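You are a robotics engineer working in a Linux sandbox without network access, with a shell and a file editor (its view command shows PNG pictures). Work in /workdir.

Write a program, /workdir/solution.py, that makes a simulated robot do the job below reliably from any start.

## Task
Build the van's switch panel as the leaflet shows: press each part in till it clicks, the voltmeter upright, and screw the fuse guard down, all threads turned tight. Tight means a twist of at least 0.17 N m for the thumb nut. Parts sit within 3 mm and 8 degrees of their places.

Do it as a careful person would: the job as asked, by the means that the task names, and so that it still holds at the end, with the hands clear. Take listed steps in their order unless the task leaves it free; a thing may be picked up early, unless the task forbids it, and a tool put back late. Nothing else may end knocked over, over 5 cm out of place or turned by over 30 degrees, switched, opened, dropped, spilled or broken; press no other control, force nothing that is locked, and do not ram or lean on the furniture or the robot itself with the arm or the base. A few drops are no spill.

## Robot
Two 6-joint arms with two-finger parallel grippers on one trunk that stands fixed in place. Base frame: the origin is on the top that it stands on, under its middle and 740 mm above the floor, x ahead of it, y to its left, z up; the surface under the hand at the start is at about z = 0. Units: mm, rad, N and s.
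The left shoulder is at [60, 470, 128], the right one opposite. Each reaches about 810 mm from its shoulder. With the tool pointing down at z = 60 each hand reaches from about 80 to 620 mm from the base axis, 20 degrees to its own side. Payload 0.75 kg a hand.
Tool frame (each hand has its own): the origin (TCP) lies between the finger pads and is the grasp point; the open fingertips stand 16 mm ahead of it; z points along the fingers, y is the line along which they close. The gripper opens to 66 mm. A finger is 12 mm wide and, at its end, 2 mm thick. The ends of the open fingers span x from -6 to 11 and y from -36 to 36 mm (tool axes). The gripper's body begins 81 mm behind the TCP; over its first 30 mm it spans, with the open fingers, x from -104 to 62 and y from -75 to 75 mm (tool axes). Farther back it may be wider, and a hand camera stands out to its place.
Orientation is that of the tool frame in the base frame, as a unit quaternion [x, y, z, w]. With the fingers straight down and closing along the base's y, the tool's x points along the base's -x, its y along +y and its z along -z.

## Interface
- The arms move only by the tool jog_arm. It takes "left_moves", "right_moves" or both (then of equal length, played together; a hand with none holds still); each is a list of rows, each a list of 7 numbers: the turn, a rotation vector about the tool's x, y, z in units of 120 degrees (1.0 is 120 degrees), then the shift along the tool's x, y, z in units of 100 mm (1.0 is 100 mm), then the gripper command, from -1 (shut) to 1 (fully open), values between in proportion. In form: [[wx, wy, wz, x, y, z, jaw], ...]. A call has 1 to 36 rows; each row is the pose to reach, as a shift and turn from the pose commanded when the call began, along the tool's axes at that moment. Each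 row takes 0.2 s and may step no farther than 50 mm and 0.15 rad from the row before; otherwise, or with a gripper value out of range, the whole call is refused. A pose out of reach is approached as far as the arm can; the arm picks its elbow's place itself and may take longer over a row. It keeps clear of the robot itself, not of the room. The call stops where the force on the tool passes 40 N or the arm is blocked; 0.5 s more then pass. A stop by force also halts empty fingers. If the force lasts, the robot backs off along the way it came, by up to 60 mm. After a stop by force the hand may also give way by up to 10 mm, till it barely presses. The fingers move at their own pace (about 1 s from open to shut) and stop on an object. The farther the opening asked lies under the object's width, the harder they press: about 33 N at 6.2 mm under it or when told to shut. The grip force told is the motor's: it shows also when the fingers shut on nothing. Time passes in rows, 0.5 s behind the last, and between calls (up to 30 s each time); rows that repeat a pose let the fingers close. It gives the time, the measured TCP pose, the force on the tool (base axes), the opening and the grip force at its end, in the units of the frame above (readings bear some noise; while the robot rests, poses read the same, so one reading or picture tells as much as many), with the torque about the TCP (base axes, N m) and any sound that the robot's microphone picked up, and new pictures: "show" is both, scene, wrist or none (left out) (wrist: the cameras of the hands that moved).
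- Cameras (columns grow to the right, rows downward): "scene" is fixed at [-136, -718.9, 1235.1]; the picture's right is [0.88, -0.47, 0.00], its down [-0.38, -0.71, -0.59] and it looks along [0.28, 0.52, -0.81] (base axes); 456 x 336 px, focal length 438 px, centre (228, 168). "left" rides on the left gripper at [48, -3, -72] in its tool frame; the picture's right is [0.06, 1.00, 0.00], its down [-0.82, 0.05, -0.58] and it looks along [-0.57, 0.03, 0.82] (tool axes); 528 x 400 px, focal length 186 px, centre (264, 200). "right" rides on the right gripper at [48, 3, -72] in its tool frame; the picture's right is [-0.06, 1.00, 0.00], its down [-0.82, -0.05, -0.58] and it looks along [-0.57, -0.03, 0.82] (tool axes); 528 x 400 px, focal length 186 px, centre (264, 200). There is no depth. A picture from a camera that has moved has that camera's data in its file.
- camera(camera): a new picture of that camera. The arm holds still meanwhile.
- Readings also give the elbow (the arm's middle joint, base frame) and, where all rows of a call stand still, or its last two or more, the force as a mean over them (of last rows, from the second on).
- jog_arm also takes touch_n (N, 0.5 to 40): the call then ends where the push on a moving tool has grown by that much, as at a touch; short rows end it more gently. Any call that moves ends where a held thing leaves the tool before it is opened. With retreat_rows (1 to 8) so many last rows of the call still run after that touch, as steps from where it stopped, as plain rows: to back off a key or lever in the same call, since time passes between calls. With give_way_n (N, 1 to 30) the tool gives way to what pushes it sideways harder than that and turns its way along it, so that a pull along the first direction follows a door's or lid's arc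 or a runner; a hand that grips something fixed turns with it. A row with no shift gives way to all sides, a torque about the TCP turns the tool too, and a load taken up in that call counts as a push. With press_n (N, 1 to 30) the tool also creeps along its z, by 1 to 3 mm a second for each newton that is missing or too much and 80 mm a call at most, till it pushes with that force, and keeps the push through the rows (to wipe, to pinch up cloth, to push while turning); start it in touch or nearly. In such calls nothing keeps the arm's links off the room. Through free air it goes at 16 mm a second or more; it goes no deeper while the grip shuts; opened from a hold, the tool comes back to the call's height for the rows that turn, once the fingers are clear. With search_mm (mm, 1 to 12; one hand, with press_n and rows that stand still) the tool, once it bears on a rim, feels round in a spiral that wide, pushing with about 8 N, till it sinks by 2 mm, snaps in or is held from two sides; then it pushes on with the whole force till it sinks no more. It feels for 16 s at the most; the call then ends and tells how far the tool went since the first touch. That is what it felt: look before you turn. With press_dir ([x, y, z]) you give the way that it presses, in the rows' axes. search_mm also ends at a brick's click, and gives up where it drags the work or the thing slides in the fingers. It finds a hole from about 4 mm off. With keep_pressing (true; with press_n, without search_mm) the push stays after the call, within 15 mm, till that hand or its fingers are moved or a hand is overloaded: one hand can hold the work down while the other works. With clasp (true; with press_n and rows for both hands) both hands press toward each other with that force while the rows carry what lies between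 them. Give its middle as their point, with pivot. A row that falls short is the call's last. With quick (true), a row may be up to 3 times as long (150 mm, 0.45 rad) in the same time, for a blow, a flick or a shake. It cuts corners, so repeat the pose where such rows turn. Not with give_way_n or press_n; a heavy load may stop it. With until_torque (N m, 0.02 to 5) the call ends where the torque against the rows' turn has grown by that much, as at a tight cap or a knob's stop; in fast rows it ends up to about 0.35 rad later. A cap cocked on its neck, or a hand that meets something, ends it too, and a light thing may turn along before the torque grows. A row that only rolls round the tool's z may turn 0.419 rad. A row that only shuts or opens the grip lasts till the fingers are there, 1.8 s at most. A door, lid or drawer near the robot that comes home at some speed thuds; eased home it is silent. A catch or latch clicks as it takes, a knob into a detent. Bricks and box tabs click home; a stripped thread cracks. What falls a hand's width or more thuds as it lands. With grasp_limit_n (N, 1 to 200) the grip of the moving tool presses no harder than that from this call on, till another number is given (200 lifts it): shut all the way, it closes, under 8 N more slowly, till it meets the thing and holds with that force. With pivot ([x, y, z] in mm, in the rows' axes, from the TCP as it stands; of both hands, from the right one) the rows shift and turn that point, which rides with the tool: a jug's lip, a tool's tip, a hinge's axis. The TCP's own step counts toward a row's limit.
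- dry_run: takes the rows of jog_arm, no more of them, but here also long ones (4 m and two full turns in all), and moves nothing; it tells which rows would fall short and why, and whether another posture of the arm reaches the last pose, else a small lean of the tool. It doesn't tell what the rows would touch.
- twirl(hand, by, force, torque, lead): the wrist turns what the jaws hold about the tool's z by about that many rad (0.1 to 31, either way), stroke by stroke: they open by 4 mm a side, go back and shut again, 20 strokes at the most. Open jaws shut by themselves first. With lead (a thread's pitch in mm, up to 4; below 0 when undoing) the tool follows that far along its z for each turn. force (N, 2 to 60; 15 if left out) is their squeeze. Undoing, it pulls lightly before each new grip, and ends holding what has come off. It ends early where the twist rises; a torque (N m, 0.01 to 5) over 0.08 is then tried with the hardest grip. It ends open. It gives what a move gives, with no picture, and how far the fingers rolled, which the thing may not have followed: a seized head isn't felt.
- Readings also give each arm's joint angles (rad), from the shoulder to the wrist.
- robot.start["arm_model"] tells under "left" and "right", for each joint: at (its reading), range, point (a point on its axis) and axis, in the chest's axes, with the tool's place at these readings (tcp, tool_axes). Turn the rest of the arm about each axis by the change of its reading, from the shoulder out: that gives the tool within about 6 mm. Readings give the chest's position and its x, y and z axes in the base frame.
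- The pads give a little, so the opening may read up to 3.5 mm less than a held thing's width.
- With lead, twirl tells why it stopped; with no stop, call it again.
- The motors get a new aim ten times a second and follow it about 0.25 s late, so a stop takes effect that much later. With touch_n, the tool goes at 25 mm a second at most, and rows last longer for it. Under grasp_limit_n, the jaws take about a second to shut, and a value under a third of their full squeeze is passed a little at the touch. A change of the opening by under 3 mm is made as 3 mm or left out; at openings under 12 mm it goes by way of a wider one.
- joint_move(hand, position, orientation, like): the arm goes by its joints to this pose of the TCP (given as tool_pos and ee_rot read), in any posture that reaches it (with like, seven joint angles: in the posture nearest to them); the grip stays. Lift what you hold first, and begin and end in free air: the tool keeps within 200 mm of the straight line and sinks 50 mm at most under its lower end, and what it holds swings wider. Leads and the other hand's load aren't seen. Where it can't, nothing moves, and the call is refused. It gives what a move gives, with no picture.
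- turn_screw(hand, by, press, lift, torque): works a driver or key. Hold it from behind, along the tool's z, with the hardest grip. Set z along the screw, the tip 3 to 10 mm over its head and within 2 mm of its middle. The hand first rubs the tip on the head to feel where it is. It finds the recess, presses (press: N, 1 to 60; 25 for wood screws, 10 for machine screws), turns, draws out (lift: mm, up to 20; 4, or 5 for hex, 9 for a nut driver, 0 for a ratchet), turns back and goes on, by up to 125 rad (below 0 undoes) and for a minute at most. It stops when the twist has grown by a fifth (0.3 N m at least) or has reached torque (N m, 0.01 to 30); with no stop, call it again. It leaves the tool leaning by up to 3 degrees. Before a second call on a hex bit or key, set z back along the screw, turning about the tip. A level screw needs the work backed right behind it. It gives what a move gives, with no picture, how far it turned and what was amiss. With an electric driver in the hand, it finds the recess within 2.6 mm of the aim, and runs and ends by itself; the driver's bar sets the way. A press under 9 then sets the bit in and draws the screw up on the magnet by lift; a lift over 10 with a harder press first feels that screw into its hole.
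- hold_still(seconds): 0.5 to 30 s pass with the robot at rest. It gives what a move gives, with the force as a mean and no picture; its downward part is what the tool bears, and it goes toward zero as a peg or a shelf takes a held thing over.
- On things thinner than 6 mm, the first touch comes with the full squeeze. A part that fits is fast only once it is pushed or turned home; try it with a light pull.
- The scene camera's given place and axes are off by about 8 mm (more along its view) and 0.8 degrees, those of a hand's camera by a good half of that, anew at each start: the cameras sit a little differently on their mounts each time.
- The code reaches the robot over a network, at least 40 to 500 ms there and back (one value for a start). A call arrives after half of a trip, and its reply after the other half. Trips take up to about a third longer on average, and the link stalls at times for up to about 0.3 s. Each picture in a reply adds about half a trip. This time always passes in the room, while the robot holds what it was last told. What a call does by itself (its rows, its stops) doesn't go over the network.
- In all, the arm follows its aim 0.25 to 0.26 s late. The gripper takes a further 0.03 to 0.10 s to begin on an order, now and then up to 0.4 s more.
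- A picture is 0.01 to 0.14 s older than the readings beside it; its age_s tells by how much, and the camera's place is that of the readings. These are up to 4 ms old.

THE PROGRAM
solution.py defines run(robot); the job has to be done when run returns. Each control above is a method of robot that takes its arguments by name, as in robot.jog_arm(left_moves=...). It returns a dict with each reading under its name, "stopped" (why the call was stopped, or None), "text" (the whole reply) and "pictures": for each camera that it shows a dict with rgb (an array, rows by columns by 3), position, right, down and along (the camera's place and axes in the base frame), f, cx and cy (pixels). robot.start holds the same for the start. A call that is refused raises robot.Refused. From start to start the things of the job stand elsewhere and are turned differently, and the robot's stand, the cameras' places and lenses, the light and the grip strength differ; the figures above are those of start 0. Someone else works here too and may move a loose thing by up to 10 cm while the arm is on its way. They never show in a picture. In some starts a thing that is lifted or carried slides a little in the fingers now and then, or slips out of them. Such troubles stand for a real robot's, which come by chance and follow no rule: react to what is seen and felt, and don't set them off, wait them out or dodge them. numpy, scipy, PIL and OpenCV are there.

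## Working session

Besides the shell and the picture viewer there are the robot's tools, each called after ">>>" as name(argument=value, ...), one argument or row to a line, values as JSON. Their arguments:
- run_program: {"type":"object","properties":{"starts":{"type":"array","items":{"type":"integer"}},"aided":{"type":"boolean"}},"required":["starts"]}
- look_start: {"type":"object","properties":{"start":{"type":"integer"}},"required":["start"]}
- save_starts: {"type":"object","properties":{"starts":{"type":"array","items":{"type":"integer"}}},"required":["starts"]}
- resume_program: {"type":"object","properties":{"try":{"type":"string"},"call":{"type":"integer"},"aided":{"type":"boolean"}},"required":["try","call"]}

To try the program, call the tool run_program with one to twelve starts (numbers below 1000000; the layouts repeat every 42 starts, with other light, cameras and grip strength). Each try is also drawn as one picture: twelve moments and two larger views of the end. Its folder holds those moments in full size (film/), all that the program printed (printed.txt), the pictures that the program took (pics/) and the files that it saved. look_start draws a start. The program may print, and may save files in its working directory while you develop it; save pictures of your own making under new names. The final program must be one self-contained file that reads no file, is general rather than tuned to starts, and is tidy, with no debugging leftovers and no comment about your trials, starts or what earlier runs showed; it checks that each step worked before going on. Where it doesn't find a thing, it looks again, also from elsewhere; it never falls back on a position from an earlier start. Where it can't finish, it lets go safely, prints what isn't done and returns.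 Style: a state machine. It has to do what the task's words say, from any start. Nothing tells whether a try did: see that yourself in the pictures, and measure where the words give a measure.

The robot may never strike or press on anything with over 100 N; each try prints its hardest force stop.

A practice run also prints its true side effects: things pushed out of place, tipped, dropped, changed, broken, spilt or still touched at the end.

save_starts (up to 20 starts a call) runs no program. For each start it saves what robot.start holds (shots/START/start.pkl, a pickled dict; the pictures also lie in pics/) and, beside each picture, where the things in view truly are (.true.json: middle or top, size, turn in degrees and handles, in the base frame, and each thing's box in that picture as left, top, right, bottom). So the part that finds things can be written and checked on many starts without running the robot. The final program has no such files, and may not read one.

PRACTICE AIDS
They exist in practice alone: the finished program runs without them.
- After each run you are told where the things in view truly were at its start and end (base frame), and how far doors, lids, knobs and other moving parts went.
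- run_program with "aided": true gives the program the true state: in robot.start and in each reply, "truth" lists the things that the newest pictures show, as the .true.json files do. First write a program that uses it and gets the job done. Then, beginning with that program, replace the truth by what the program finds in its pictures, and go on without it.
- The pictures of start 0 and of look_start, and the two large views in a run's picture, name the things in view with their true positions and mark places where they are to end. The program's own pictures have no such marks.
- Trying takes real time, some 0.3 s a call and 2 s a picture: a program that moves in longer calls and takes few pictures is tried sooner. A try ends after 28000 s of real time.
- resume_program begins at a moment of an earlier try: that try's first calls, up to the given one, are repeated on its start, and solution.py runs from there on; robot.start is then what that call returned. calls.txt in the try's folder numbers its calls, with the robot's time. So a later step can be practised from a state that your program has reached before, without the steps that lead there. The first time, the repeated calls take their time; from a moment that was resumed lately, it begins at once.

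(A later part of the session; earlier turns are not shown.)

```bash
cd /workdir && cat src/d_view.py src/e_find.py
```

```text
# ----------------------------------------------------------------------------------------------
# Pictures
# ----------------------------------------------------------------------------------------------

FINGER_OUTLINE = np.array([(19.6, 21.4, -35), (8.1, 3.3, 15), (8.2, 0.5, 16.4), (-2.0, 0.1, 15.6),
                           (-20.4, 5.0, -35), (-24, 3, -55)])


def sample(image, pixels):
    """The image's values at pixel positions, which may come in an array of any shape."""
    flat = (pixels.reshape(-1, 2) - 0.5).astype(np.float32)
    grid = np.vstack([flat, np.zeros((1024 - len(flat) % 1024, 2), np.float32)])
    values = cv2.remap(image, grid.reshape(-1, 1024, 2), None, cv2.INTER_LINEAR,
                       borderMode=cv2.BORDER_REPLICATE)
    values = values.reshape(-1, *image.shape[2:])[:len(flat)]
    return values.reshape(pixels.shape[:-1] + image.shape[2:])


class View:
    """A hand camera's picture, with the arm's joints and opening when it was taken."""

    def __init__(self, picture, arm):
        self.rgb = np.asarray(picture["rgb"]).astype(np.float32)
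        self.focal = picture["f"]
        self.centre = np.array([picture["cx"], picture["cy"]])
        self.arm = arm
        self.joints = arm.joints
        self.opening = arm.opening
        self.tool = arm.tool_at(self.joints)
        self.camera = self.tool @ arm.mount()
        self.free = self.beside_fingers()

    def beside_fingers(self):
        """One where the picture shows the room, zero where it shows the hand."""
        to_camera, (rows, columns) = inverse(self.arm.mount()), self.rgb.shape[:2]
        free = np.zeros((rows, columns), np.uint8)
        free[1:-1, 1:-1] = 1
        for side, border in ((-1, -columns), (1, 2 * columns)):
            outline = self.pixels(carry(to_camera, (FINGER_OUTLINE + (0, self.opening / 2, 0)) * (1, side, 1)))
            outline = np.vstack([outline, (outline[-1, 0], rows), (border, rows), (border, outline[0, 1])])
            cv2.fillPoly(free, [np.round((outline - 0.5) * 16).astype(np.int32)], 0, shift=4)
        return cv2.erode(free, np.ones((3, 3))).astype(np.float32)

    def pixels(self, seen):
        """The pixels of points that are given in the camera's frame."""
        return self.centre + self.focal * seen[..., :2] / np.maximum(seen[..., 2:], 1.0)

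    def project(self, points):
        return self.pixels(carry(inverse(self.camera), points))

    def rays(self, pixels):
        flat = (np.asarray(pixels, float) - self.centre) / self.focal
        return np.concatenate([flat, np.ones_like(flat[..., :1])], -1) @ self.camera[:3, :3].T

    def on_level(self, pixels, height):
        """Where the rays through pixels meet a level plane; far off where they miss it."""
        rays, eye = self.rays(pixels), self.camera[:3, 3]
        return eye + rays * (height - eye[2]) / np.minimum(rays[..., 2:], -1e-3)

    def shows(self, points):
        return sample(self.free, self.project(points)) > 0.99

    def across(self, seen, along):
        """Pixels of edge points in the camera's frame, and the edge's direction and normal there."""
        pixels = self.pixels(seen)
        tangents = unit(self.pixels(seen + 0.1 * along) - pixels)
        return pixels, tangents, np.c_[-tangents[:, 1], tangents[:, 0]]

    def slopes(self, seen, normals):
        """How pixels move along their normals as points in the camera's frame move."""
        depth = seen[:, 2:]
        return self.focal / depth * np.c_[normals, -(normals * seen[:, :2]).sum(1, keepdims=True) / depth]


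def profiles(image, pixels, tangents, normals, reach):
    """Offsets across edges, every half pixel, and the image's values a pixel before and after each."""
    steps = np.arange(-reach - 1, reach + 1.01, 0.5)
    line = pixels[:, None] + steps[:, None] * normals[:, None]
    values = sum(sample(image, line + side * tangents[:, None]) for side in (-1, 0, 1)) / 3
    return steps[2:-2], values[:, :-4], values[:, 4:]


def strongest(steps, strength, reach):
    """Offset and height of each profile's best peak, near ones preferred; no peak gives zero."""
    rows = np.arange(len(strength))
    best = (strength * np.exp(-0.5 * (steps / reach) ** 2)).argmax(1).clip(1, len(steps) - 2)
    before, peak, after = (strength[rows, best + i] for i in (-1, 0, 1))
    fine = np.clip(0.5 * (before - after) / np.minimum(before - 2 * peak + after, -1e-6), -1, 1)
    return steps[best] + 0.5 * fine, np.where((peak >= before) & (peak >= after), peak, 0)


# ----------------------------------------------------------------------------------------------
# The console as a landmark
# ----------------------------------------------------------------------------------------------

def rectangle_marks(x, y, size_x, size_y, bright_side, spacing=3.0):
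    marks = []
    for nx, ny in ((1, 0), (-1, 0), (0, 1), (0, -1)):
        span = (size_y if nx else size_x) - 2
        count = max(1, int(span / spacing))
        for t in ((np.arange(count) + 0.5) / count - 0.5) * span:
            marks.append([(x + nx * size_x / 2 + abs(ny) * t, y + ny * size_y / 2 + abs(nx) * t, FACE),
                          (ny, nx, 0), (bright_side * nx, bright_side * ny, 0)])
    return marks


def circle_marks(x, y, diameter):
    angles = np.linspace(0, 2 * np.pi, 28, endpoint=False)
    return [[(x + diameter / 2 * c, y + diameter / 2 * s, FACE), (-s, c, 0), (c, s, 0)]
            for c, s in zip(np.cos(angles), np.sin(angles))]


def face_marks():
    """Points on the edges of the console's face, each with its edge's direction and its white side."""
    marks = rectangle_marks(0, 0, *CONSOLE, -1, spacing=5.0)
    for y in COLUMNS:
        marks += rectangle_marks(ROCKER_ROW, y, *ROCKER_HOLE, 1)
        marks += rectangle_marks(6.4, y, 3.3, 31.2, 1) + rectangle_marks(-16.6, y, 3.3, 23.8, 1)
    for x, y in ROUND_HOLES.values():
        marks += circle_marks(x, y, ROUND_HOLE)
    return np.array(marks)


def finger_marks(opening):
    """Points on the fingers' outlines in the tool's frame, in the same form."""
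    marks = []
    for tip, root, bright, parts in ((1, 0, (1, 0, 0), np.linspace(0.05, 0.5, 20)),
                                     (2, 3, (0, -1, 0), np.linspace(0.2, 0.7, 6)),
                                     (3, 4, (0, -1, 0), np.linspace(0.05, 0.5, 20))):
        start, along = FINGER_OUTLINE[tip] + (0, opening / 2, 0), FINGER_OUTLINE[root] - FINGER_OUTLINE[tip]
        marks += [[start + t * along, unit(along), bright] for t in parts]
    return np.vstack([marks, np.multiply(marks, (1, -1, 1))])


FACE_MARKS = face_marks()


def find_console(view):
    """Where the console lies in the view's frame, by its pattern alone: (score, pose)."""
    x, y = np.meshgrid(np.arange(-93, 94, 6.0), np.arange(-177, 178, 6.0))
    points = np.c_[x.ravel(), y.ravel(), np.full(x.size, FACE)]
    x, y = points[:, 0], points[:, 1]
    pattern = ((abs(x) < CONSOLE[0] / 2) & (abs(y) < CONSOLE[1] / 2)).astype(float)
    for column in COLUMNS:
        pattern[(abs(x - ROCKER_ROW) < ROCKER_HOLE[0] / 2) & (abs(y - column) < ROCKER_HOLE[1] / 2)] = -0.3
        pattern[(abs(x - FUSE_ROW) < 6) & (abs(y - column) < 12.5)] = 0
    for hole_x, hole_y in ROUND_HOLES.values():
        pattern[np.hypot(x - hole_x, y - hole_y) < ROUND_HOLE / 2] = -0.3
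    white = cv2.GaussianBlur(view.rgb.min(2), (0, 0), 2)

    def best_of(centre, yaws, spans, step):
        places = np.array([(a, b, 0) for a in np.arange(-spans[0], spans[0] + 1, step)
                           for b in np.arange(-spans[1], spans[1] + 1, step)]) + centre
        found = []
        for yaw in yaws:
            pixels = view.project(carry(turn_deg(2, yaw), points) + places[:, None])
            shown, seen = sample(view.free, pixels), sample(white, pixels)
            count = shown.sum(1, keepdims=True) + 1e-6
            seen = seen - (seen * shown).sum(1, keepdims=True) / count
            wanted = pattern - (pattern * shown).sum(1, keepdims=True) / count
            score = (seen * wanted * shown).sum(1) / np.sqrt(
                (seen ** 2 * shown).sum(1) * (wanted ** 2 * shown).sum(1) + 1e-6)
            score *= np.minimum(1, 2 * count[:, 0] / len(points))
            found.append((score.max(), yaw, places[score.argmax()]))
        return max(found, key=lambda item: item[0])

    _, yaw, place = best_of(np.zeros(3), range(-20, 21, 5), (100, 160), 10)
    score, yaw, place = best_of(place, yaw + np.arange(-4, 5, 2), (9, 9), 3)
    return score, shift(*place) @ turn_deg(2, yaw)


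def sight_marks(view, marks, camera, free, reach):
    """The camera's pose by known dark-to-light edges, and its covariance; None if they do not fit."""
    white, bloom = view.rgb.min(2), 0.0
    points, along, bright = marks.transpose(1, 0, 2)
    trust = np.diag([3e4, 3e4, 3e4, 0.5, 0.5, 0.5, 20.0]) / reach ** 2
    for width in [w for w in (14, 10, 8, 6, 4, 3, 2, 2) if w <= reach]:
        seen = carry(inverse(camera), points)
        pixels, tangents, normals = view.across(seen, along @ camera[:3, :3])
        whiter = view.pixels(seen + 0.1 * bright @ camera[:3, :3]) - pixels
        normals *= np.sign((whiter * normals).sum(1, keepdims=True))
        steps, before, after = profiles(white, pixels, tangents, normals, width)
        offsets, strength = strongest(steps, after - before, width)
        good = (profiles(free, pixels, tangents, normals, width + 1)[1].min(1) > 0.99) & (strength > 25)
        good &= seen[:, 2] > 20
        if good.sum() < 40:
            return None
        found, normals = (pixels + offsets[:, None] * normals)[good], normals[good]
        for _ in range(4):
            seen = carry(inverse(camera), points[good])
            errors = ((found - view.pixels(seen)) * normals).sum(1) - bloom
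            slopes = view.slopes(seen, normals)
            jacobian = np.c_[np.cross(slopes, seen), -slopes, np.ones(len(seen))]
            weights = 1 / (1 + (5 * errors / width) ** 2) ** 2
            normal = jacobian.T @ (jacobian * weights[:, None]) + trust
            step = np.linalg.solve(normal, jacobian.T @ (weights * errors))
            camera, bloom = camera @ nudge(step), bloom + step[6]
    fitting = int((abs(errors) < 0.7).sum())
    if fitting < 50 or fitting < 0.6 * len(errors):
        return None
    return camera, np.linalg.inv(normal)[:6, :6]


# ----------------------------------------------------------------------------------------------
# Colours
# ----------------------------------------------------------------------------------------------

BACKDROPS = {"table": (160, 160, 160), "mat": (100, 112, 127), "white": (228, 225, 220)}
GREY = (100, 100, 100)
# Each paint is a mix of tones: a colour, the brightness range it shows in, its spread and its share.
PAINTS = {
    "table": [(GREY, 148, 172, 0, 0.7), (GREY, 90, 190, 0, 0.3)],
    "mat": [(BACKDROPS["mat"], 103, 123, 0.1, 0.7), (BACKDROPS["mat"], 60, 140, 0.2, 0.3)],
    "white": [(GREY, 195, 255, 0, 0.75), (GREY, 90, 255, 0, 0.25)],
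    "black": [(GREY, 15, 95, 0, 0.9), (GREY, 15, 230, 0, 0.1)],
    "hole": [((60, 48, 25), 0, 60, 0.6, 1)],
    "steel": [(GREY, 50, 255, 0, 0.75), (GREY, 235, 255, 0, 0.25)],
    "wood": [((105, 80, 55), 35, 130, 0.3, 1)],
    "yellow": [((155, 126, 35), 40, 200, 0.18, 1)],
    "green": [((51, 92, 60), 20, 140, 0.22, 1)],
    "red": [((145, 48, 47), 30, 180, 0.22, 1)],
    "blue": [((55, 75, 130), 30, 170, 0.2, 1)],
    "orange": [((185, 116, 52), 60, 230, 0.2, 1)],
    "brown": [((120, 84, 66), 35, 190, 0.22, 1)],
    "teal": [((54, 120, 122), 40, 200, 0.22, 1)],
    "brass": [((130, 101, 42), 35, 200, 0.2, 0.75), ((250, 242, 170), 180, 255, 0.6, 0.25)],
}
PAINT_NAMES = [*PAINTS, "any"]
EVIDENCE = 3.0


def colour_cells(rgb):
    """The cell of the likelihood table for each colour: brightness, red over green, blue over green."""
    red, green, blue = rgb[..., 0], rgb[..., 1], rgb[..., 2]
    light = np.clip((red + green + blue) / 24, 0, 31).astype(np.int32)
    first, second = (np.clip((channel - green) / 3 + 48, 0, 95).astype(np.int32) for channel in (red, blue))
    return (light * 96 + first) * 96 + second


def likelihood_table():
    """For each paint, the log likelihood of each cell, against that of an unknown surface."""
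    light, first, second = np.meshgrid(np.arange(4, 256, 8), *[np.arange(-142.5, 144, 3)] * 2,
                                       indexing="ij", sparse=True)
    table = []
    for tones in PAINTS.values():
        density = 0
        for (red, green, blue), darkest, lightest, spread_, share in tones:
            angle = np.arctan2(blue - green, red - green)
            strength = np.hypot(blue - green, red - green) * (3 * light / (red + green + blue)) ** 0.75
            along = first * np.cos(angle) + second * np.sin(angle) - strength
            across = second * np.cos(angle) - first * np.sin(angle)
            noise = 2.5 + 0.012 * light
            wide, narrow = np.hypot(noise, spread_ * strength), np.hypot(noise, 0.07 * strength)
            outside = np.maximum(np.maximum(darkest - light, light - lightest), 0) / 6
            density = density + share / (wide * narrow * (lightest - darkest + 15)) * (
                1 + ((along / wide) ** 2 + (across / narrow) ** 2 + outside ** 2) / 8) ** -5
        table.append(np.log(density.ravel() * 4e5 + np.exp(-EVIDENCE)))
    return np.array(table + [0 * table[0]], np.float32)


LIKELIHOOD = likelihood_table()


def paint_numbers(solids):
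    return np.array([PAINT_NAMES.index(solid.paint if solid.paint in PAINTS else "any") for solid in solids])


class Look:
    """A view in even light, with what the known scene would show at each pixel."""

    def __init__(self, view, scene):
        self.view = view
        rows, columns = view.free.shape
        self.grid = np.stack(np.meshgrid(np.arange(1, columns, 2.0), np.arange(1, rows, 2.0)), -1)
        self.rays = view.rays(self.grid)
        self.depth = np.full(self.grid.shape[:2], 1e4, np.float32)
        self.backdrop = np.full(self.grid.shape[:2], PAINT_NAMES.index("any"))
        self.add(scene.bodies)
        self.rgb = view.rgb * self.gain()
        self.cells = colour_cells(cv2.GaussianBlur(self.rgb, (0, 0), 0.5))

    def add(self, bodies):
        """Draws solids into the backdrop."""
        for place, solid in bodies:
            corners = carry(inverse(self.view.camera) @ place, solid.corners())
            if corners[:, 2].max() < 1:
                continue
            pixels = self.view.pixels(corners) / 2 if corners[:, 2].min() > 1 else np.array([(0, 0), (1e3, 1e3)])
            (left, top), (right, bottom) = np.clip([pixels.min(0), pixels.max(0) + 1], 0, 1e3).astype(int)
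            window = np.s_[top:bottom, left:right]
            eye = carry(inverse(place), self.view.camera[:3, 3])
            _, depth = first_hit([solid], eye, self.rays[window] @ place[:3, :3])
            self.backdrop[window][depth < self.depth[window]] = paint_numbers([solid])[0]
            self.depth[window] = np.minimum(self.depth[window], depth)

    def gain(self):
        """The factor for each pixel and channel that gives the bench and the mat their own colours."""
        wanted = np.array([BACKDROPS.get(name, (0, 0, 0)) for name in PAINT_NAMES], np.float32)[self.backdrop]
        seen = sample(self.view.rgb, self.grid)
        usable = (wanted[..., 0] > 0) & (sample(self.view.free, self.grid) > 0.99)
        ratios = np.log((wanted + 1) / (seen + 1))
        unclipped = usable & (seen.max(2) < 250)
        if unclipped.sum() < 200:
            return np.float32(1)
        light = ratios.mean(2)
        cast = np.median((ratios - light[..., None])[unclipped], axis=0)
        usable &= abs(ratios - light[..., None] - cast).max(2) < 0.07
        field_ = np.full(light.shape, np.median(light[unclipped]), np.float32)
        for width, tolerance in ((30, 0.5), (14, 0.25), (8, 0.15)):
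            weight = (usable & (abs(light - field_) < tolerance)).astype(np.float32)
            field_ += cv2.GaussianBlur((light - field_) * weight, (0, 0), width) / (
                cv2.GaussianBlur(weight, (0, 0), width) + 0.02)
        return np.exp(cv2.resize(field_, self.view.free.shape[::-1])[..., None] + cast).astype(np.float32)

    def at(self, image, pixels, scale=1):
        column, row = np.moveaxis((pixels / scale).astype(int), -1, 0)
        return image[row.clip(0, image.shape[0] - 1), column.clip(0, image.shape[1] - 1)]

    def evidence(self, paints, pixels):
        """From -1 to 1: how much better than the backdrop each of some paints explains each pixel."""
        cells = self.at(self.cells, pixels)
        backdrop = np.max([LIKELIHOOD[self.at(self.backdrop, pixels + offset, 2), cells]
                           for offset in ((-1, -1), (1, 1), (-1, 1), (1, -1))], axis=0)
        return np.array([np.clip((LIKELIHOOD[paint, cells] - backdrop) / EVIDENCE, -1, 1) for paint in paints])

    def open_to(self, points, slack=4.0):
        """Whether neither the hand nor the scene hides points."""
        seen = carry(inverse(self.view.camera), points)
        pixels = self.view.pixels(seen)
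        return ((self.at(self.view.free, pixels) > 0.5) & (seen[..., 2] > 20)
                & (self.at(self.depth, pixels, 2) > seen[..., 2] - slack))


# ----------------------------------------------------------------------------------------------
# Finding a part's pose
# ----------------------------------------------------------------------------------------------

class Match:
    """Scores poses of a part near a spot by how well its paints cover what some looks show there."""

    def __init__(self, part, spot, looks, rays_across=19):
        self.part, self.radius = part, length(part.half[1:] if part.round else part.half)
        self.eyes, self.rays, self.values = [], [], []
        disc = np.stack(np.meshgrid(*[spread(rays_across)] * 2), -1).reshape(-1, 2)
        disc = disc[np.hypot(*disc.T) < 1] * (self.radius + 5)
        self.cell = (2 * (self.radius + 5) / rays_across) ** 2
        for look in looks:
            eye = look.view.camera[:3, 3]
            ahead = unit(spot - eye)
            right = unit(np.cross(look.view.camera[:3, 1], ahead))
            points = spot + disc @ [right, np.cross(ahead, right)]
            points = points[look.open_to(points, self.radius + 5)]
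            values = look.evidence(paint_numbers(part.solids), look.view.project(points))
            self.eyes.append(eye)
            self.rays.append(points - eye)
            self.values.append(np.vstack([values, 0 * values[:1]]))

    def covered(self, places):
        """For each look, the solid that each ray meets in each pose."""
        for eye, rays in zip(self.eyes, self.rays):
            eyes = np.matmul((eye - places[:, None, :3, 3]), places[:, :3, :3])
            yield first_hit(self.part.solids, eyes.astype(np.float32), np.matmul(rays, places[:, :3, :3]).astype(np.float32))[0]

    def scores(self, places):
        return sum(values[hits, np.arange(values.shape[1])].sum(1)
                   for values, hits in zip(self.values, self.covered(places)))

    def middle(self, guess):
        """The point that lies behind the middle of the part's paints in all looks."""
        normal, right = 0.02 * np.eye(3), 0.02 * guess
        for eye, rays, values in zip(self.eyes, self.rays, self.values):
            weights = np.maximum(values.max(0) - 0.3, 0)
            if weights.sum() > 1:
                ray = unit(weights @ rays)
                across = np.eye(3) - np.outer(ray, ray)
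                normal, right = normal + across, right + across @ eye
        return np.linalg.solve(normal, right)

    def quality(self, place):
        """From -1 to 1: how well the paints fit inside the outline, less what is left over around it."""
        inside, left_over, count = 0.0, 0.0, 1e-6
        for values, (hits,) in zip(self.values, self.covered(place[None])):
            inside += values[hits, np.arange(len(hits))].sum()
            left_over += np.maximum(values.max(0) - 0.5, 0)[hits < 0].sum()
            count += (hits >= 0).sum()
        return (inside - left_over) / max(count, 0.6 * self.part.half[0] * self.part.half[1] * 4 / self.cell)

    def search(self, places, spreads, keep=10, brood=24):
        """Improves the best of some poses by ever smaller random steps; gives them best first."""
        chance = np.random.default_rng(0)
        places = places[np.argsort(-self.scores(places))[:keep]]
        for spread_ in spreads:
            steps = chance.normal(size=(brood, 6)) * spread_
            steps[0] = 0
            tried = places[:, None] @ np.array([nudge(step) for step in steps])
            scores = self.scores(tried.reshape(-1, 4, 4)).reshape(len(places), brood)
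            order = np.argsort(-scores.max(1))[:max(3, 2 * len(places) // 3)]
            places = tried[order, scores.argmax(1)[order]]
        return places


def orientations(round_):
    """Turns that come near any way in which a part may lie."""
    turns = []
    for tilt in range(0, 181, 30):
        for yaw in np.linspace(0, 360, max(1, round(14 * np.sin(np.radians(tilt)))), endpoint=False):
            turns += [turn_deg(2, yaw) @ turn_deg(0, tilt) @ turn_deg(2, spin_)
                      for spin_ in ((0,) if round_ else range(0, 180, 30))]
    return np.array(turns)


ORIENTATIONS = {round_: orientations(round_) for round_ in (False, True)}


def edge_finds(look, part, place, reach):
    """Points on a part's paint edges, the pixels at which the look shows them, and the normals there."""
    view, to_part = look.view, inverse(place) @ look.view.camera
    to_camera, eye = inverse(to_part), to_part[:3, 3]
    points, along = (np.vstack(column) for column in zip(*(solid.edges(eye, 1.5) for solid in part.solids)))
    pixels, tangents, normals = view.across(carry(to_camera, points), along @ to_part[:3, :3])
    _, depth = first_hit(part.solids, eye, points - eye)
    good = ((1 - depth) * length(eye) < 0.5) & look.open_to(carry(place, points))
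    sides = []
    for side in (-1, 1):
        hits, _ = first_hit(part.solids, eye, view.rays(pixels + 0.3 * side * normals) @ place[:3, :3])
        backdrop = look.at(look.backdrop, pixels + 1.5 * side * normals, 2)
        sides.append(np.where(hits < 0, backdrop, paint_numbers(part.solids)[hits])[:, None])
        good &= look.at(view.free, pixels + (1 + reach / 2) * side * normals) > 0.5
    steps, before, after = profiles(look.rgb, pixels, tangents, normals, reach)
    leads = [np.tanh((LIKELIHOOD[sides[0], cells] - LIKELIHOOD[sides[1], cells]) / EVIDENCE)
             for cells in (colour_cells(before), colour_cells(after))]
    change = np.linalg.norm(np.sqrt(after.clip(0)) - np.sqrt(before.clip(0)), axis=-1)
    offsets, strength = strongest(steps, change * np.clip(0.25 + leads[0] - leads[1], 0, 1.25), reach)
    good &= (sides[0] != sides[1])[:, 0] & (strength > 0.6)
    return points[good], (pixels + offsets[:, None] * normals)[good], normals[good]


def refine(part, place, looks, reaches=(4, 3, 2, 2, 1.5), expected=None, spreads=(0.3, 0.3, 0.3, 8, 8, 8)):
    """Moves a pose until the part's edges lie on those in the looks; gives it and the edges' misfit.

    Each look may be off by a fraction of a pixel. The spreads tell how far the pose may be from
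    the expected one.
    """
    expected = place if expected is None else expected
    slips, misfit = np.zeros((len(looks), 2)), 1.0
    trust = 1 / np.r_[spreads, np.full(slips.size, 0.4)] ** 2
    for reach in reaches:
        finds = [edge_finds(look, part, place, reach) for look in looks]
        for _ in range(3):
            rows, errors = [], []
            for i, (look, (points, pixels, normals)) in enumerate(zip(looks, finds)):
                to_camera = inverse(look.view.camera) @ place
                seen = carry(to_camera, points)
                slopes = look.view.slopes(seen, normals) @ to_camera[:3, :3]
                rows.append(np.c_[np.cross(points, slopes), slopes, np.kron(np.eye(len(looks))[i], normals)])
                errors.append(((pixels - look.view.pixels(seen) - slips[i]) * normals).sum(1))
            rows, errors = np.vstack(rows), np.concatenate(errors)
            weights = 1 / (1 + (2.5 * errors / reach) ** 2) ** 2
            pull = trust * np.r_[difference(place, expected), -slips.ravel()]
            step = np.linalg.solve(rows.T @ (rows * weights[:, None]) + np.diag(trust), rows.T @ (weights * errors) + pull)
            place, slips = place @ nudge(step), slips + step[6:].reshape(-1, 2)
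            misfit = float(np.mean(np.minimum(abs(errors), 1))) if len(errors) > 10 else 1.0
    return place, misfit


def fit_near(part, spot, looks):
    """The pose near a spot that fits the looks best, and its quality."""
    for _ in range(2):
        spot = Match(part, spot, looks).middle(spot)
    match = Match(part, spot, looks)
    size = match.radius / 10
    places = match.search(shift(*spot) @ ORIENTATIONS[part.round],
                          [np.r_[[0.16] * 3, [size] * 3] * scale for scale in (1, 0.8, 0.6, 0.4)])
    fine = Match(part, places[0, :3, 3], looks, 40)
    found = [refine(part, place, looks)[0] for place in places]
    place = found[fine.scores(np.array(found)).argmax()]
    return place, fine.quality(place)
```

```bash
cd /workdir && cat src/f_arm.py src/g_look.py dev.py exp/common.py exp/data.py build.py
```

```text
# ----------------------------------------------------------------------------------------------
# One arm: calibration and motion
# ----------------------------------------------------------------------------------------------

ROW_TURN, ROW_SHIFT, ROWS_PER_CALL = np.radians(120), 100.0, 36
FRICTION_LAG = np.radians([0.27, 0.11, 0.47, 0.15, 0.10, 0.34])
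LOAD_LAG = np.radians([0.0, 0.07, 0.0, 0.0, 0.0, 0.0])
SAG = np.radians([0.0, 0.143, 0.14, 0.8, 0.6, 0.0])
ERROR_SPREAD = np.r_[np.radians([8, 0.7, 0.7, 3, 2]), np.radians([0.6, 0.6, 4]), 5, 5, 5, 200, 200, 5]
SIGHT_NOISE = np.diag(np.r_[np.radians([0.07] * 3), 0.2, 0.2, 0.2] ** 2)


def read_pose(reply, name):
    return pose(Rotation.from_quat(reply[name + "_ee_rot"]).as_matrix(), reply[name + "_tool_pos"])


class Arm:
    """Turns poses in the bench frame into the robot's rows, and its readings back into poses."""

    def __init__(self, robot, name):
        self.robot, self.name = robot, name
        self.side = 1 if name == "left" else -1
        self.linkage = Linkage(name, robot.start)
        picture = robot.start["pictures"][name]
        camera = pose(np.array([picture["right"], picture["down"], picture["along"]]).T, picture["position"])
        self.given_mount = nudge(difference(read_pose(robot.start, name), camera))
        self.offsets = np.zeros(6)
        self.mount_error = np.zeros(6)
        self.base = np.zeros(3)
        self.sightings = []
        self.jaw = 1.0
        self.load = np.zeros((0, 4))
        self.take_readings(robot.start)
        self.aim = self.joints - self.sag(self.joints)

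    # -- what the arm knows of itself

    def take_readings(self, reply):
        self.reply = reply
        coarse = np.delete(reply[self.name + "_joint angles"], 2)
        fine = self.linkage.nearest(read_pose(reply, self.name), coarse)
        self.joints = fine if fine is not None and np.abs(fine - coarse).max() < 0.01 else coarse
        self.opening = reply[self.name + "_opening"]
        self.force = np.array(reply[self.name + "_ft_force"])

    def tool_at(self, q):
        return shift(*self.base) @ self.linkage.tool(q + self.offsets)

    @property
    def tool(self):
        return self.tool_at(self.joints)

    def mount(self):
        return self.given_mount @ nudge(self.mount_error)

    def posture(self, tool):
        """The joint angles for a tool pose, with the wrist bent the usual way; None if out of range."""
        for q in self.linkage.solutions(shift(*-self.base) @ tool)[:1]:
            q = wrap(q - self.offsets)
            if self.linkage.room(q) > 0.06 and q[4] > 0.25:
                return q
        return None

    def posture_near(self, tool, q):
        found = self.linkage.nearest(shift(*-self.base) @ tool, q + self.offsets)
        return None if found is None else found - self.offsets

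    def calibrate(self):
        """Fits the joints' offsets, the camera's mount and the arm's place to all sightings."""
        start = np.r_[self.offsets[:5], self.mount_error, self.base]
        expected = np.r_[np.zeros(11), self.base[:2], 0]
        weights = [np.linalg.inv(np.linalg.cholesky(spread + SIGHT_NOISE)) for _, _, spread in self.sightings]

        def misfit(values):
            self.offsets = np.r_[values[:5], self.offsets[5]]
            self.mount_error, self.base = values[5:11], values[11:]
            mount = self.mount()
            errors = [weight @ difference(camera, self.tool_at(q) @ mount)
                      for (q, camera, _), weight in zip(self.sightings, weights)]
            return np.r_[np.ravel(errors), (values - expected) / ERROR_SPREAD]

        best = least_squares(misfit, start, x_scale=ERROR_SPREAD, loss="soft_l1", f_scale=2.0)
        return float(np.sqrt(np.mean(misfit(best.x) ** 2)))

    def sight(self, view, reach):
        found = sight_marks(view, FACE_MARKS, view.camera, view.free, reach)
        if found is not None:
            self.sightings.append((view.joints, *found))
        return found is not None

    def find_finger_roll(self, views):
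        """Sets the last joint's offset so that the fingertips in the pictures lie along the tool's y."""
        blend = copy.copy(views[0])
        blend.rgb = np.mean([view.rgb for view in views], axis=0)
        found = sight_marks(blend, finger_marks(blend.opening), self.mount(), np.ones_like(blend.free), 10)
        if found is None:
            raise Setback(f"the {self.name} camera does not show the fingers where they belong")
        tips = np.array([(PAD_MIDDLE, side * blend.opening / 2, FINGERTIP) for side in (-1, 1)])
        eye, rays = self.mount()[:3, 3], carry(inverse(found[0]), tips) @ self.mount()[:3, :3].T
        tips = eye + rays * (FINGERTIP - eye[2]) / rays[:, 2:]
        roll = heading(tips[1] - tips[0]) - np.pi / 2
        self.finger_check = tips.mean(0), length(tips[1] - tips[0])
        self.offsets[5] += self.linkage.sense * roll
        self.mount_error = difference(self.given_mount, turn(2, -roll) @ self.mount())

    def look(self):
        return View(self.robot.camera(camera=self.name)["pictures"][self.name], self)

    # -- rows

    def sag(self, q):
        return SAG * self.linkage.weight_torques(q)

    def lag(self, q):
        return FRICTION_LAG + LOAD_LAG * abs(self.linkage.weight_torques(q))

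    def aims(self, path):
        """Aims that lead a path by what friction and weight will hold the joints back."""
        q, aims = self.joints, []
        lead = np.clip(self.aim + self.sag(q) - q, -self.lag(q), self.lag(q))
        for target in path:
            lag = self.lag(target)
            lead = np.clip(lead + 40 * (target - q), -lag, lag)
            aims.append(target + lead - self.sag(target))
            q = target
        return aims

    def send(self, aims, look=False, **options):
        """Plays aims as rows; gives the picture if one is asked for."""
        while aims:
            now, aims = aims[:ROWS_PER_CALL], aims[ROWS_PER_CALL:]
            start = self.linkage.tool(self.aim)
            steps = [difference(start, self.linkage.tool(aim)) for aim in now]
            rows = [[*map(float, step[:3] / ROW_TURN), *map(float, step[3:] / ROW_SHIFT), self.jaw] for step in steps]
            show = "wrist" if look and not aims else "none"
            self.take_readings(self.robot.jog_arm(**{self.name + "_moves": rows}, show=show, **options))
            self.aim = now[-1]
            if self.reply["stopped"]:
                self.aim = self.joints
                raise Setback(f"the {self.name} arm was stopped: {self.reply['stopped']}")
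        return View(self.reply["pictures"][self.name], self) if look else None

    def follow(self, path, look=False, **options):
        """Goes through joint postures, one to a row or more where a row would be too long."""
        aims, last = [], self.aim
        for aim in self.aims(path):
            step = difference(self.linkage.tool(last), self.linkage.tool(aim))
            count = int(max(length(step[:3]) / 0.135, length(step[3:]) / 45)) + 1
            aims += [last + (aim - last) * (i + 1) / count for i in range(count)]
            last = aim
        return self.send(aims + [last] * (2 if look else 1), look, **options)

    def swing(self, start, end):
        """The postures on the way by the joints."""
        count = int(np.abs(end - start).max() / 0.1) + 2
        return [start + (end - start) * t for t in (1 - np.cos(np.linspace(0, np.pi, count + 3)[1:])) / 2]

    def line(self, q, end, step=12.0):
        """The postures on the straight way from a posture to a tool pose; None if there is none."""
        start = self.tool_at(q)
        way = difference(start, end)
        count = int(max(length(way[3:]) / step, length(way[:3]) / 0.1)) + 1
        path = []
        for i in range(count):
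            following = self.posture_near(start @ nudge(way * (i + 1) / count), q)
            if following is None or self.linkage.room(following) < 0.03 or np.abs(following - q).max() > 0.35:
                return None
            q = following
            path.append(q)
        return path

    def slack(self, scene, q, opening=None, enough=20.0):
        """The least gap between the scene and the forearm, the hand and what it holds."""
        frames = [shift(*self.base) @ frame for frame in self.linkage.frames(q + self.offsets)]
        fingers = finger_pair(self.opening if opening is None else opening)
        forearm = np.array([(x, 0, 0, 50) for x in range(0, 300, 50)])
        groups = (moved(frames[-1], np.vstack([fingers, self.load])), moved(frames[-1], BODY_BALLS),
                  moved(frames[2], forearm))
        return min(scene.slack(group, enough) for group in groups)

    def raised(self, q, height):
        """A posture with the hand higher up: straight above, or else by the shoulder alone."""
        above = self.posture_near(shift(0, 0, height) @ self.tool_at(q), q)
        if above is not None and self.linkage.room(above) > 0.03 and above[4] > 0.2:
            return above
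        return q - (0, height / 500, 0, 0, 0, 0)

    def travel(self, scene, goal, look=False):
        """Goes to a posture by the joints, with the hand raised as far as the way needs it."""
        wanted = min(self.slack(scene, self.joints) - 2, self.slack(scene, goal) - 2, 14.0)
        ways = []
        for height in (0, 40, 80, 130, 200):
            stops = [self.joints, self.raised(self.joints, height), self.raised(goal, height), goal]
            path = [q for start, end in itertools.pairwise(stops) if np.abs(end - start).max() > 0.01
                    for q in self.swing(start, end)] + [goal]
            ways.append((min(self.slack(scene, start + (end - start) * t)
                             for start, end in itertools.pairwise([self.joints] + path) for t in (0.5, 1)), path))
            if ways[-1][0] >= wanted:
                break
        slack, path = max(ways, key=lambda way: way[0])
        if slack < min(wanted, 3.0):
            raise Setback(f"the {self.name} arm finds no free way")
        return self.follow(path, look)

    def glide(self, end, step=12.0, look=False, **options):
        path = self.line(self.joints, end, step)
        if path is None:
            raise Setback(f"the {self.name} arm cannot go straight there")
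        return self.follow(path, look, **options)

    def set_jaw(self, opening, look=False, **options):
        self.jaw = float(np.clip(2 * opening / FULL_OPENING - 1, -1, 1))
        return self.send([self.aim] * 2, look, **options)

    def reset_aim(self, q):
        """Goes to a posture in free air by the one call that takes an absolute pose."""
        tool = self.linkage.tool(q)
        self.take_readings(self.robot.joint_move(
            hand=self.name, position=tool[:3, 3].tolist(), like=np.insert(q, 2, 0).tolist(),
            orientation=Rotation.from_matrix(tool[:3, :3]).as_quat().tolist()))
        self.aim = q


# ----------------------------------------------------------------------------------------------
# Where to look from
# ----------------------------------------------------------------------------------------------

PARK = (-110, 400, 230)
CALIBRATION_VIEWS = ((90, 155, 0, 0, 0), (60, 145, 60, 0, 20), (60, 145, -60, 0, -15), (60, 135, -120, 25, 0),
                     (40, 130, -90, 40, 0), (100, 135, 0, 25, 25), (130, 135, 30, -20, 0),
                     (90, 135, 90, 0, -20), (90, 130, -30, 10, -30))


def leaning(towards, degrees, yaw):
    """The tool's axes when it points down, turned by a yaw and leant so that the hand lies to one side."""
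    return turn_deg(2, towards) @ turn_deg(1, degrees) @ turn_deg(2, yaw - towards) @ DOWN


def park_posture(arm):
    return arm.posture(shift(*np.multiply(PARK, (1, arm.side, 1))) @ DOWN)


def calibrate_on_console(arm):
    """Finds the console from above, then looks at it from many postures to learn the arm's errors."""
    views = []
    for x, y in ((-20, 90), (-50, 40), (-20, 160)):
        view = arm.follow(arm.swing(arm.joints, arm.posture(shift(x, arm.side * y, 230) @ DOWN)), look=True)
        score, console = find_console(view)
        view.camera = inverse(console) @ view.camera
        views.append(view)
        if score > 0.4 and arm.sight(view, 14):
            arm.base = arm.base - console[:3, 3]
            arm.calibrate()
            break
    else:
        raise Setback(f"the {arm.name} camera does not find the console")
    for y, z, yaw, sideways, ahead in CALIBRATION_VIEWS:
        q = arm.posture(shift(-15, arm.side * y, z) @ turn_deg(0, -arm.side * sideways) @ turn_deg(1, ahead)
                        @ turn_deg(2, arm.side * yaw) @ DOWN)
        if q is not None:
            views.append(arm.follow(arm.swing(arm.joints, q), look=True))
            if arm.sight(views[-1], 14 if len(arm.sightings) < 4 else 6):
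                arm.calibrate()
    if len(arm.sightings) < 6:
        raise Setback(f"the {arm.name} camera saw the console too seldom to rely on it")
    arm.find_finger_roll(views)
    return views


def survey_postures(arm):
    """Postures from which the camera sees each spot on this arm's side of the bench twice or more."""
    stands = ((-130, 60, 0), (-150, 260, 0), (-130, 470, 0), (-30, 330, 90), (20, 480, 0), (30, 300, 0),
              (90, 420, 0), (-10, 400, -90), (-130, 200, -90), (30, 90, 0))
    return [q for x, y, yaw in stands
            if (q := arm.posture(shift(x, arm.side * y, 190) @ turn_deg(2, arm.side * yaw) @ DOWN)) is not None]


def close_postures(arm, scene, spot, count, distance=55.0):
    """Postures from which the camera sees a spot between the fingers, from well spread directions."""
    options = []
    leans = [(0, 0)] + list(itertools.product(range(0, 360, 60), (18, 36)))
    for (towards, degrees), back in itertools.product(leans, (distance, distance + 35)):
        if len(options) > 14 and degrees != 18:
            continue
        for yaw in range(0, 360, 30):
            tool = shift(*spot) @ leaning(towards, degrees, yaw) @ shift(10, 0, -back)
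            q = arm.posture(tool)
            if q is not None and abs(q[5]) < 2.8 and arm.slack(scene, q, FULL_OPENING) > 10:
                eye = (tool @ arm.mount())[:3, 3]
                low = spot + [(x, y, -3) for x in (-12, 12) for y in (-12, 12)]
                hidden = (scene.depths(eye, low - eye).min(0) < 0.88).mean()
                cost = 0.004 * degrees + 0.004 * (back - distance) + hidden + 0.02 * abs(lean(unit(eye - spot)) - 28)
                options.append((cost, unit(eye - spot), q))
    chosen = []
    while options and len(chosen) < count:
        chosen.append(min(options, key=lambda option: option[0] + 0.02 * abs(option[2] - arm.joints).sum()
                          - min([0.7] + [length(option[1] - other[1]) for other in chosen])))
        options = [option for option in options if option is not chosen[-1]]
    return sorted((q for _, _, q in chosen), key=lambda q: q[5] * (1 if arm.joints[5] < 0 else -1))


"""development hooks: logging of views, truth"""
import pickle,numpy as np,cv2,os,time,glob
np.set_printoptions(linewidth=200,suppress=True,precision=2)
VIEWS=[]; STATE={'truth':{},'tag':'','n':0}
class Rec:
    def __init__(s,r): s.r=r; s.start=r.start; s.Refused=r.Refused; s.note(r.start); os.makedirs('v',exist_ok=True)
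    def note(s,rep):
        if rep.get('truth'): STATE['truth']=rep['truth']
    def __getattr__(s,n):
        f=getattr(s.r,n)
        def g(**k):
            rep=f(**k); s.note(rep); STATE['n']+=1; STATE['t']=rep.get('t',STATE.get('t')); return rep
        return g
def hook(G):
    V=G['View']; init=V.__init__
    def new(self,picture,arm):
        init(self,picture,arm); self.id=len(VIEWS)
        cv2.imwrite(f'v/{self.id:03d}.png',np.asarray(picture['rgb'])[...,::-1],[cv2.IMWRITE_PNG_COMPRESSION,1])
        VIEWS.append(dict(id=self.id,arm=arm.name,joints=self.joints,opening=self.opening,f=self.focal,tool=self.tool,camera=self.camera,tag=STATE['tag'],truth=STATE['truth'],call=STATE['n'],cal=(arm.offsets.copy(),arm.mount_error.copy(),arm.base.copy(),arm.given_mount)))
    V.__init__=new
def tag(t): STATE['tag']=t
def save(**k): pickle.dump(dict(views=VIEWS,**k),open('dev.pkl','wb'))
def load(run):
    run=sorted(glob.glob(f"/workdir/runs/{run}*"))[0]; d=pickle.load(open(run+'/dev.pkl','rb')); d['dir']=run; return d
def arm_of(name,cal):
    import core
    class R: start=pickle.load(open('/workdir/shots/0/start.pkl','rb'))
    a=core.Arm(R,name); a.offsets,a.mount_error,a.base,a.given_mount=cal; return a
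def view(d,i,cal=None):
    import core
    v=d['views'][i]; a=arm_of(v['arm'],cal or v['cal']); a.joints=v['joints']; a.opening=v['opening']
    V=core.View(dict(rgb=cv2.imread(f"{d['dir']}/v/{i:03d}.png")[...,::-1],f=v['f'],cx=264.,cy=200.),a); V.id=i; V.truth=v['truth']; V.tag=v['tag']; return V
def log(*a): print(*a,file=open('log.txt','a'))
def startup(robot):
    arms={n:Arm(robot,n) for n in('left','right')}
    for a in arms.values():
        a.base=np.array([-340.,0,0]); a.reset_aim(park_posture(a))
    for a in arms.values():
        dev.tag('cal'); calibrate_on_console(a); a.follow(a.swing(a.joints,park_posture(a)))
        dev.log(a.name,len(a.sightings),np.degrees(a.offsets),np.degrees(a.mount_error[:3]),a.mount_error[3:],a.base,a.finger_check)
    return arms
def cals(arms): return {n:(a.offsets,a.mount_error,a.base,a.given_mount) for n,a in arms.items()}
exec(open('/workdir/exp/common.py').read())
def run(robot):
    robot=dev.Rec(robot); arms=startup(robot); L,R=arms['left'],arms['right']
    O=np.array([340,round((-L.base[1]+20)/50)*50-20,0]); scene=Scene(furniture(-O)); seen={}
    try:
        for a in(L,R):
            dev.tag('survey')
            for q in survey_postures(a):
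                a.travel(scene,q,True)
                for t in dev.STATE['truth']:
                    if 'switch' not in t['name'] and 'shirt' not in t['name'] and 'yaw' in t and t['centre'][1]>-600 and t['centre'][2]<45: seen[t['name'],tuple(t['centre'])]=t
            for k,t in list(seen.items()):
                c=np.array(t['centre'])-O
                if (c[1]>0)!=(a is L) or t.get('got'): continue
                t['got']=1; dev.tag((t['name'],c,t['yaw'],t['tilt']))
                for spot in ([c] if t['name']!='fuse guard' else [carry(shift(*c)@turn_deg(2,t['yaw']),(x,0,0)) for x in(-80,80)]):
                    qs=close_postures(a,scene,spot,3)
                    if len(qs)<3: dev.log('few',t['name'],spot,len(qs))
                    for q in qs:
                        try: a.travel(scene,q,True)
                        except Setback as e: dev.log(e,t['name'],spot)
            a.travel(scene,park_posture(a))
    finally: dev.save(cal=cals(arms),O=O,things=list(seen.values()))
import glob,sys
src=''.join(open(f).read() for f in sorted(glob.glob('/workdir/src/*.py'))).rstrip()+'\n'
open('/workdir/core.py','w').write(src)
if len(sys.argv)>1 and sys.argv[1]=='final': open('/workdir/solution.py','w').write(src)
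elif len(sys.argv)>1: open('/workdir/solution.py','w').write(src+'\n\nimport sys\nsys.path.insert(0,"/workdir")\nimport dev\ndev.hook(globals())\n'+open('/workdir/exp/'+sys.argv[1]+'.py').read())
```

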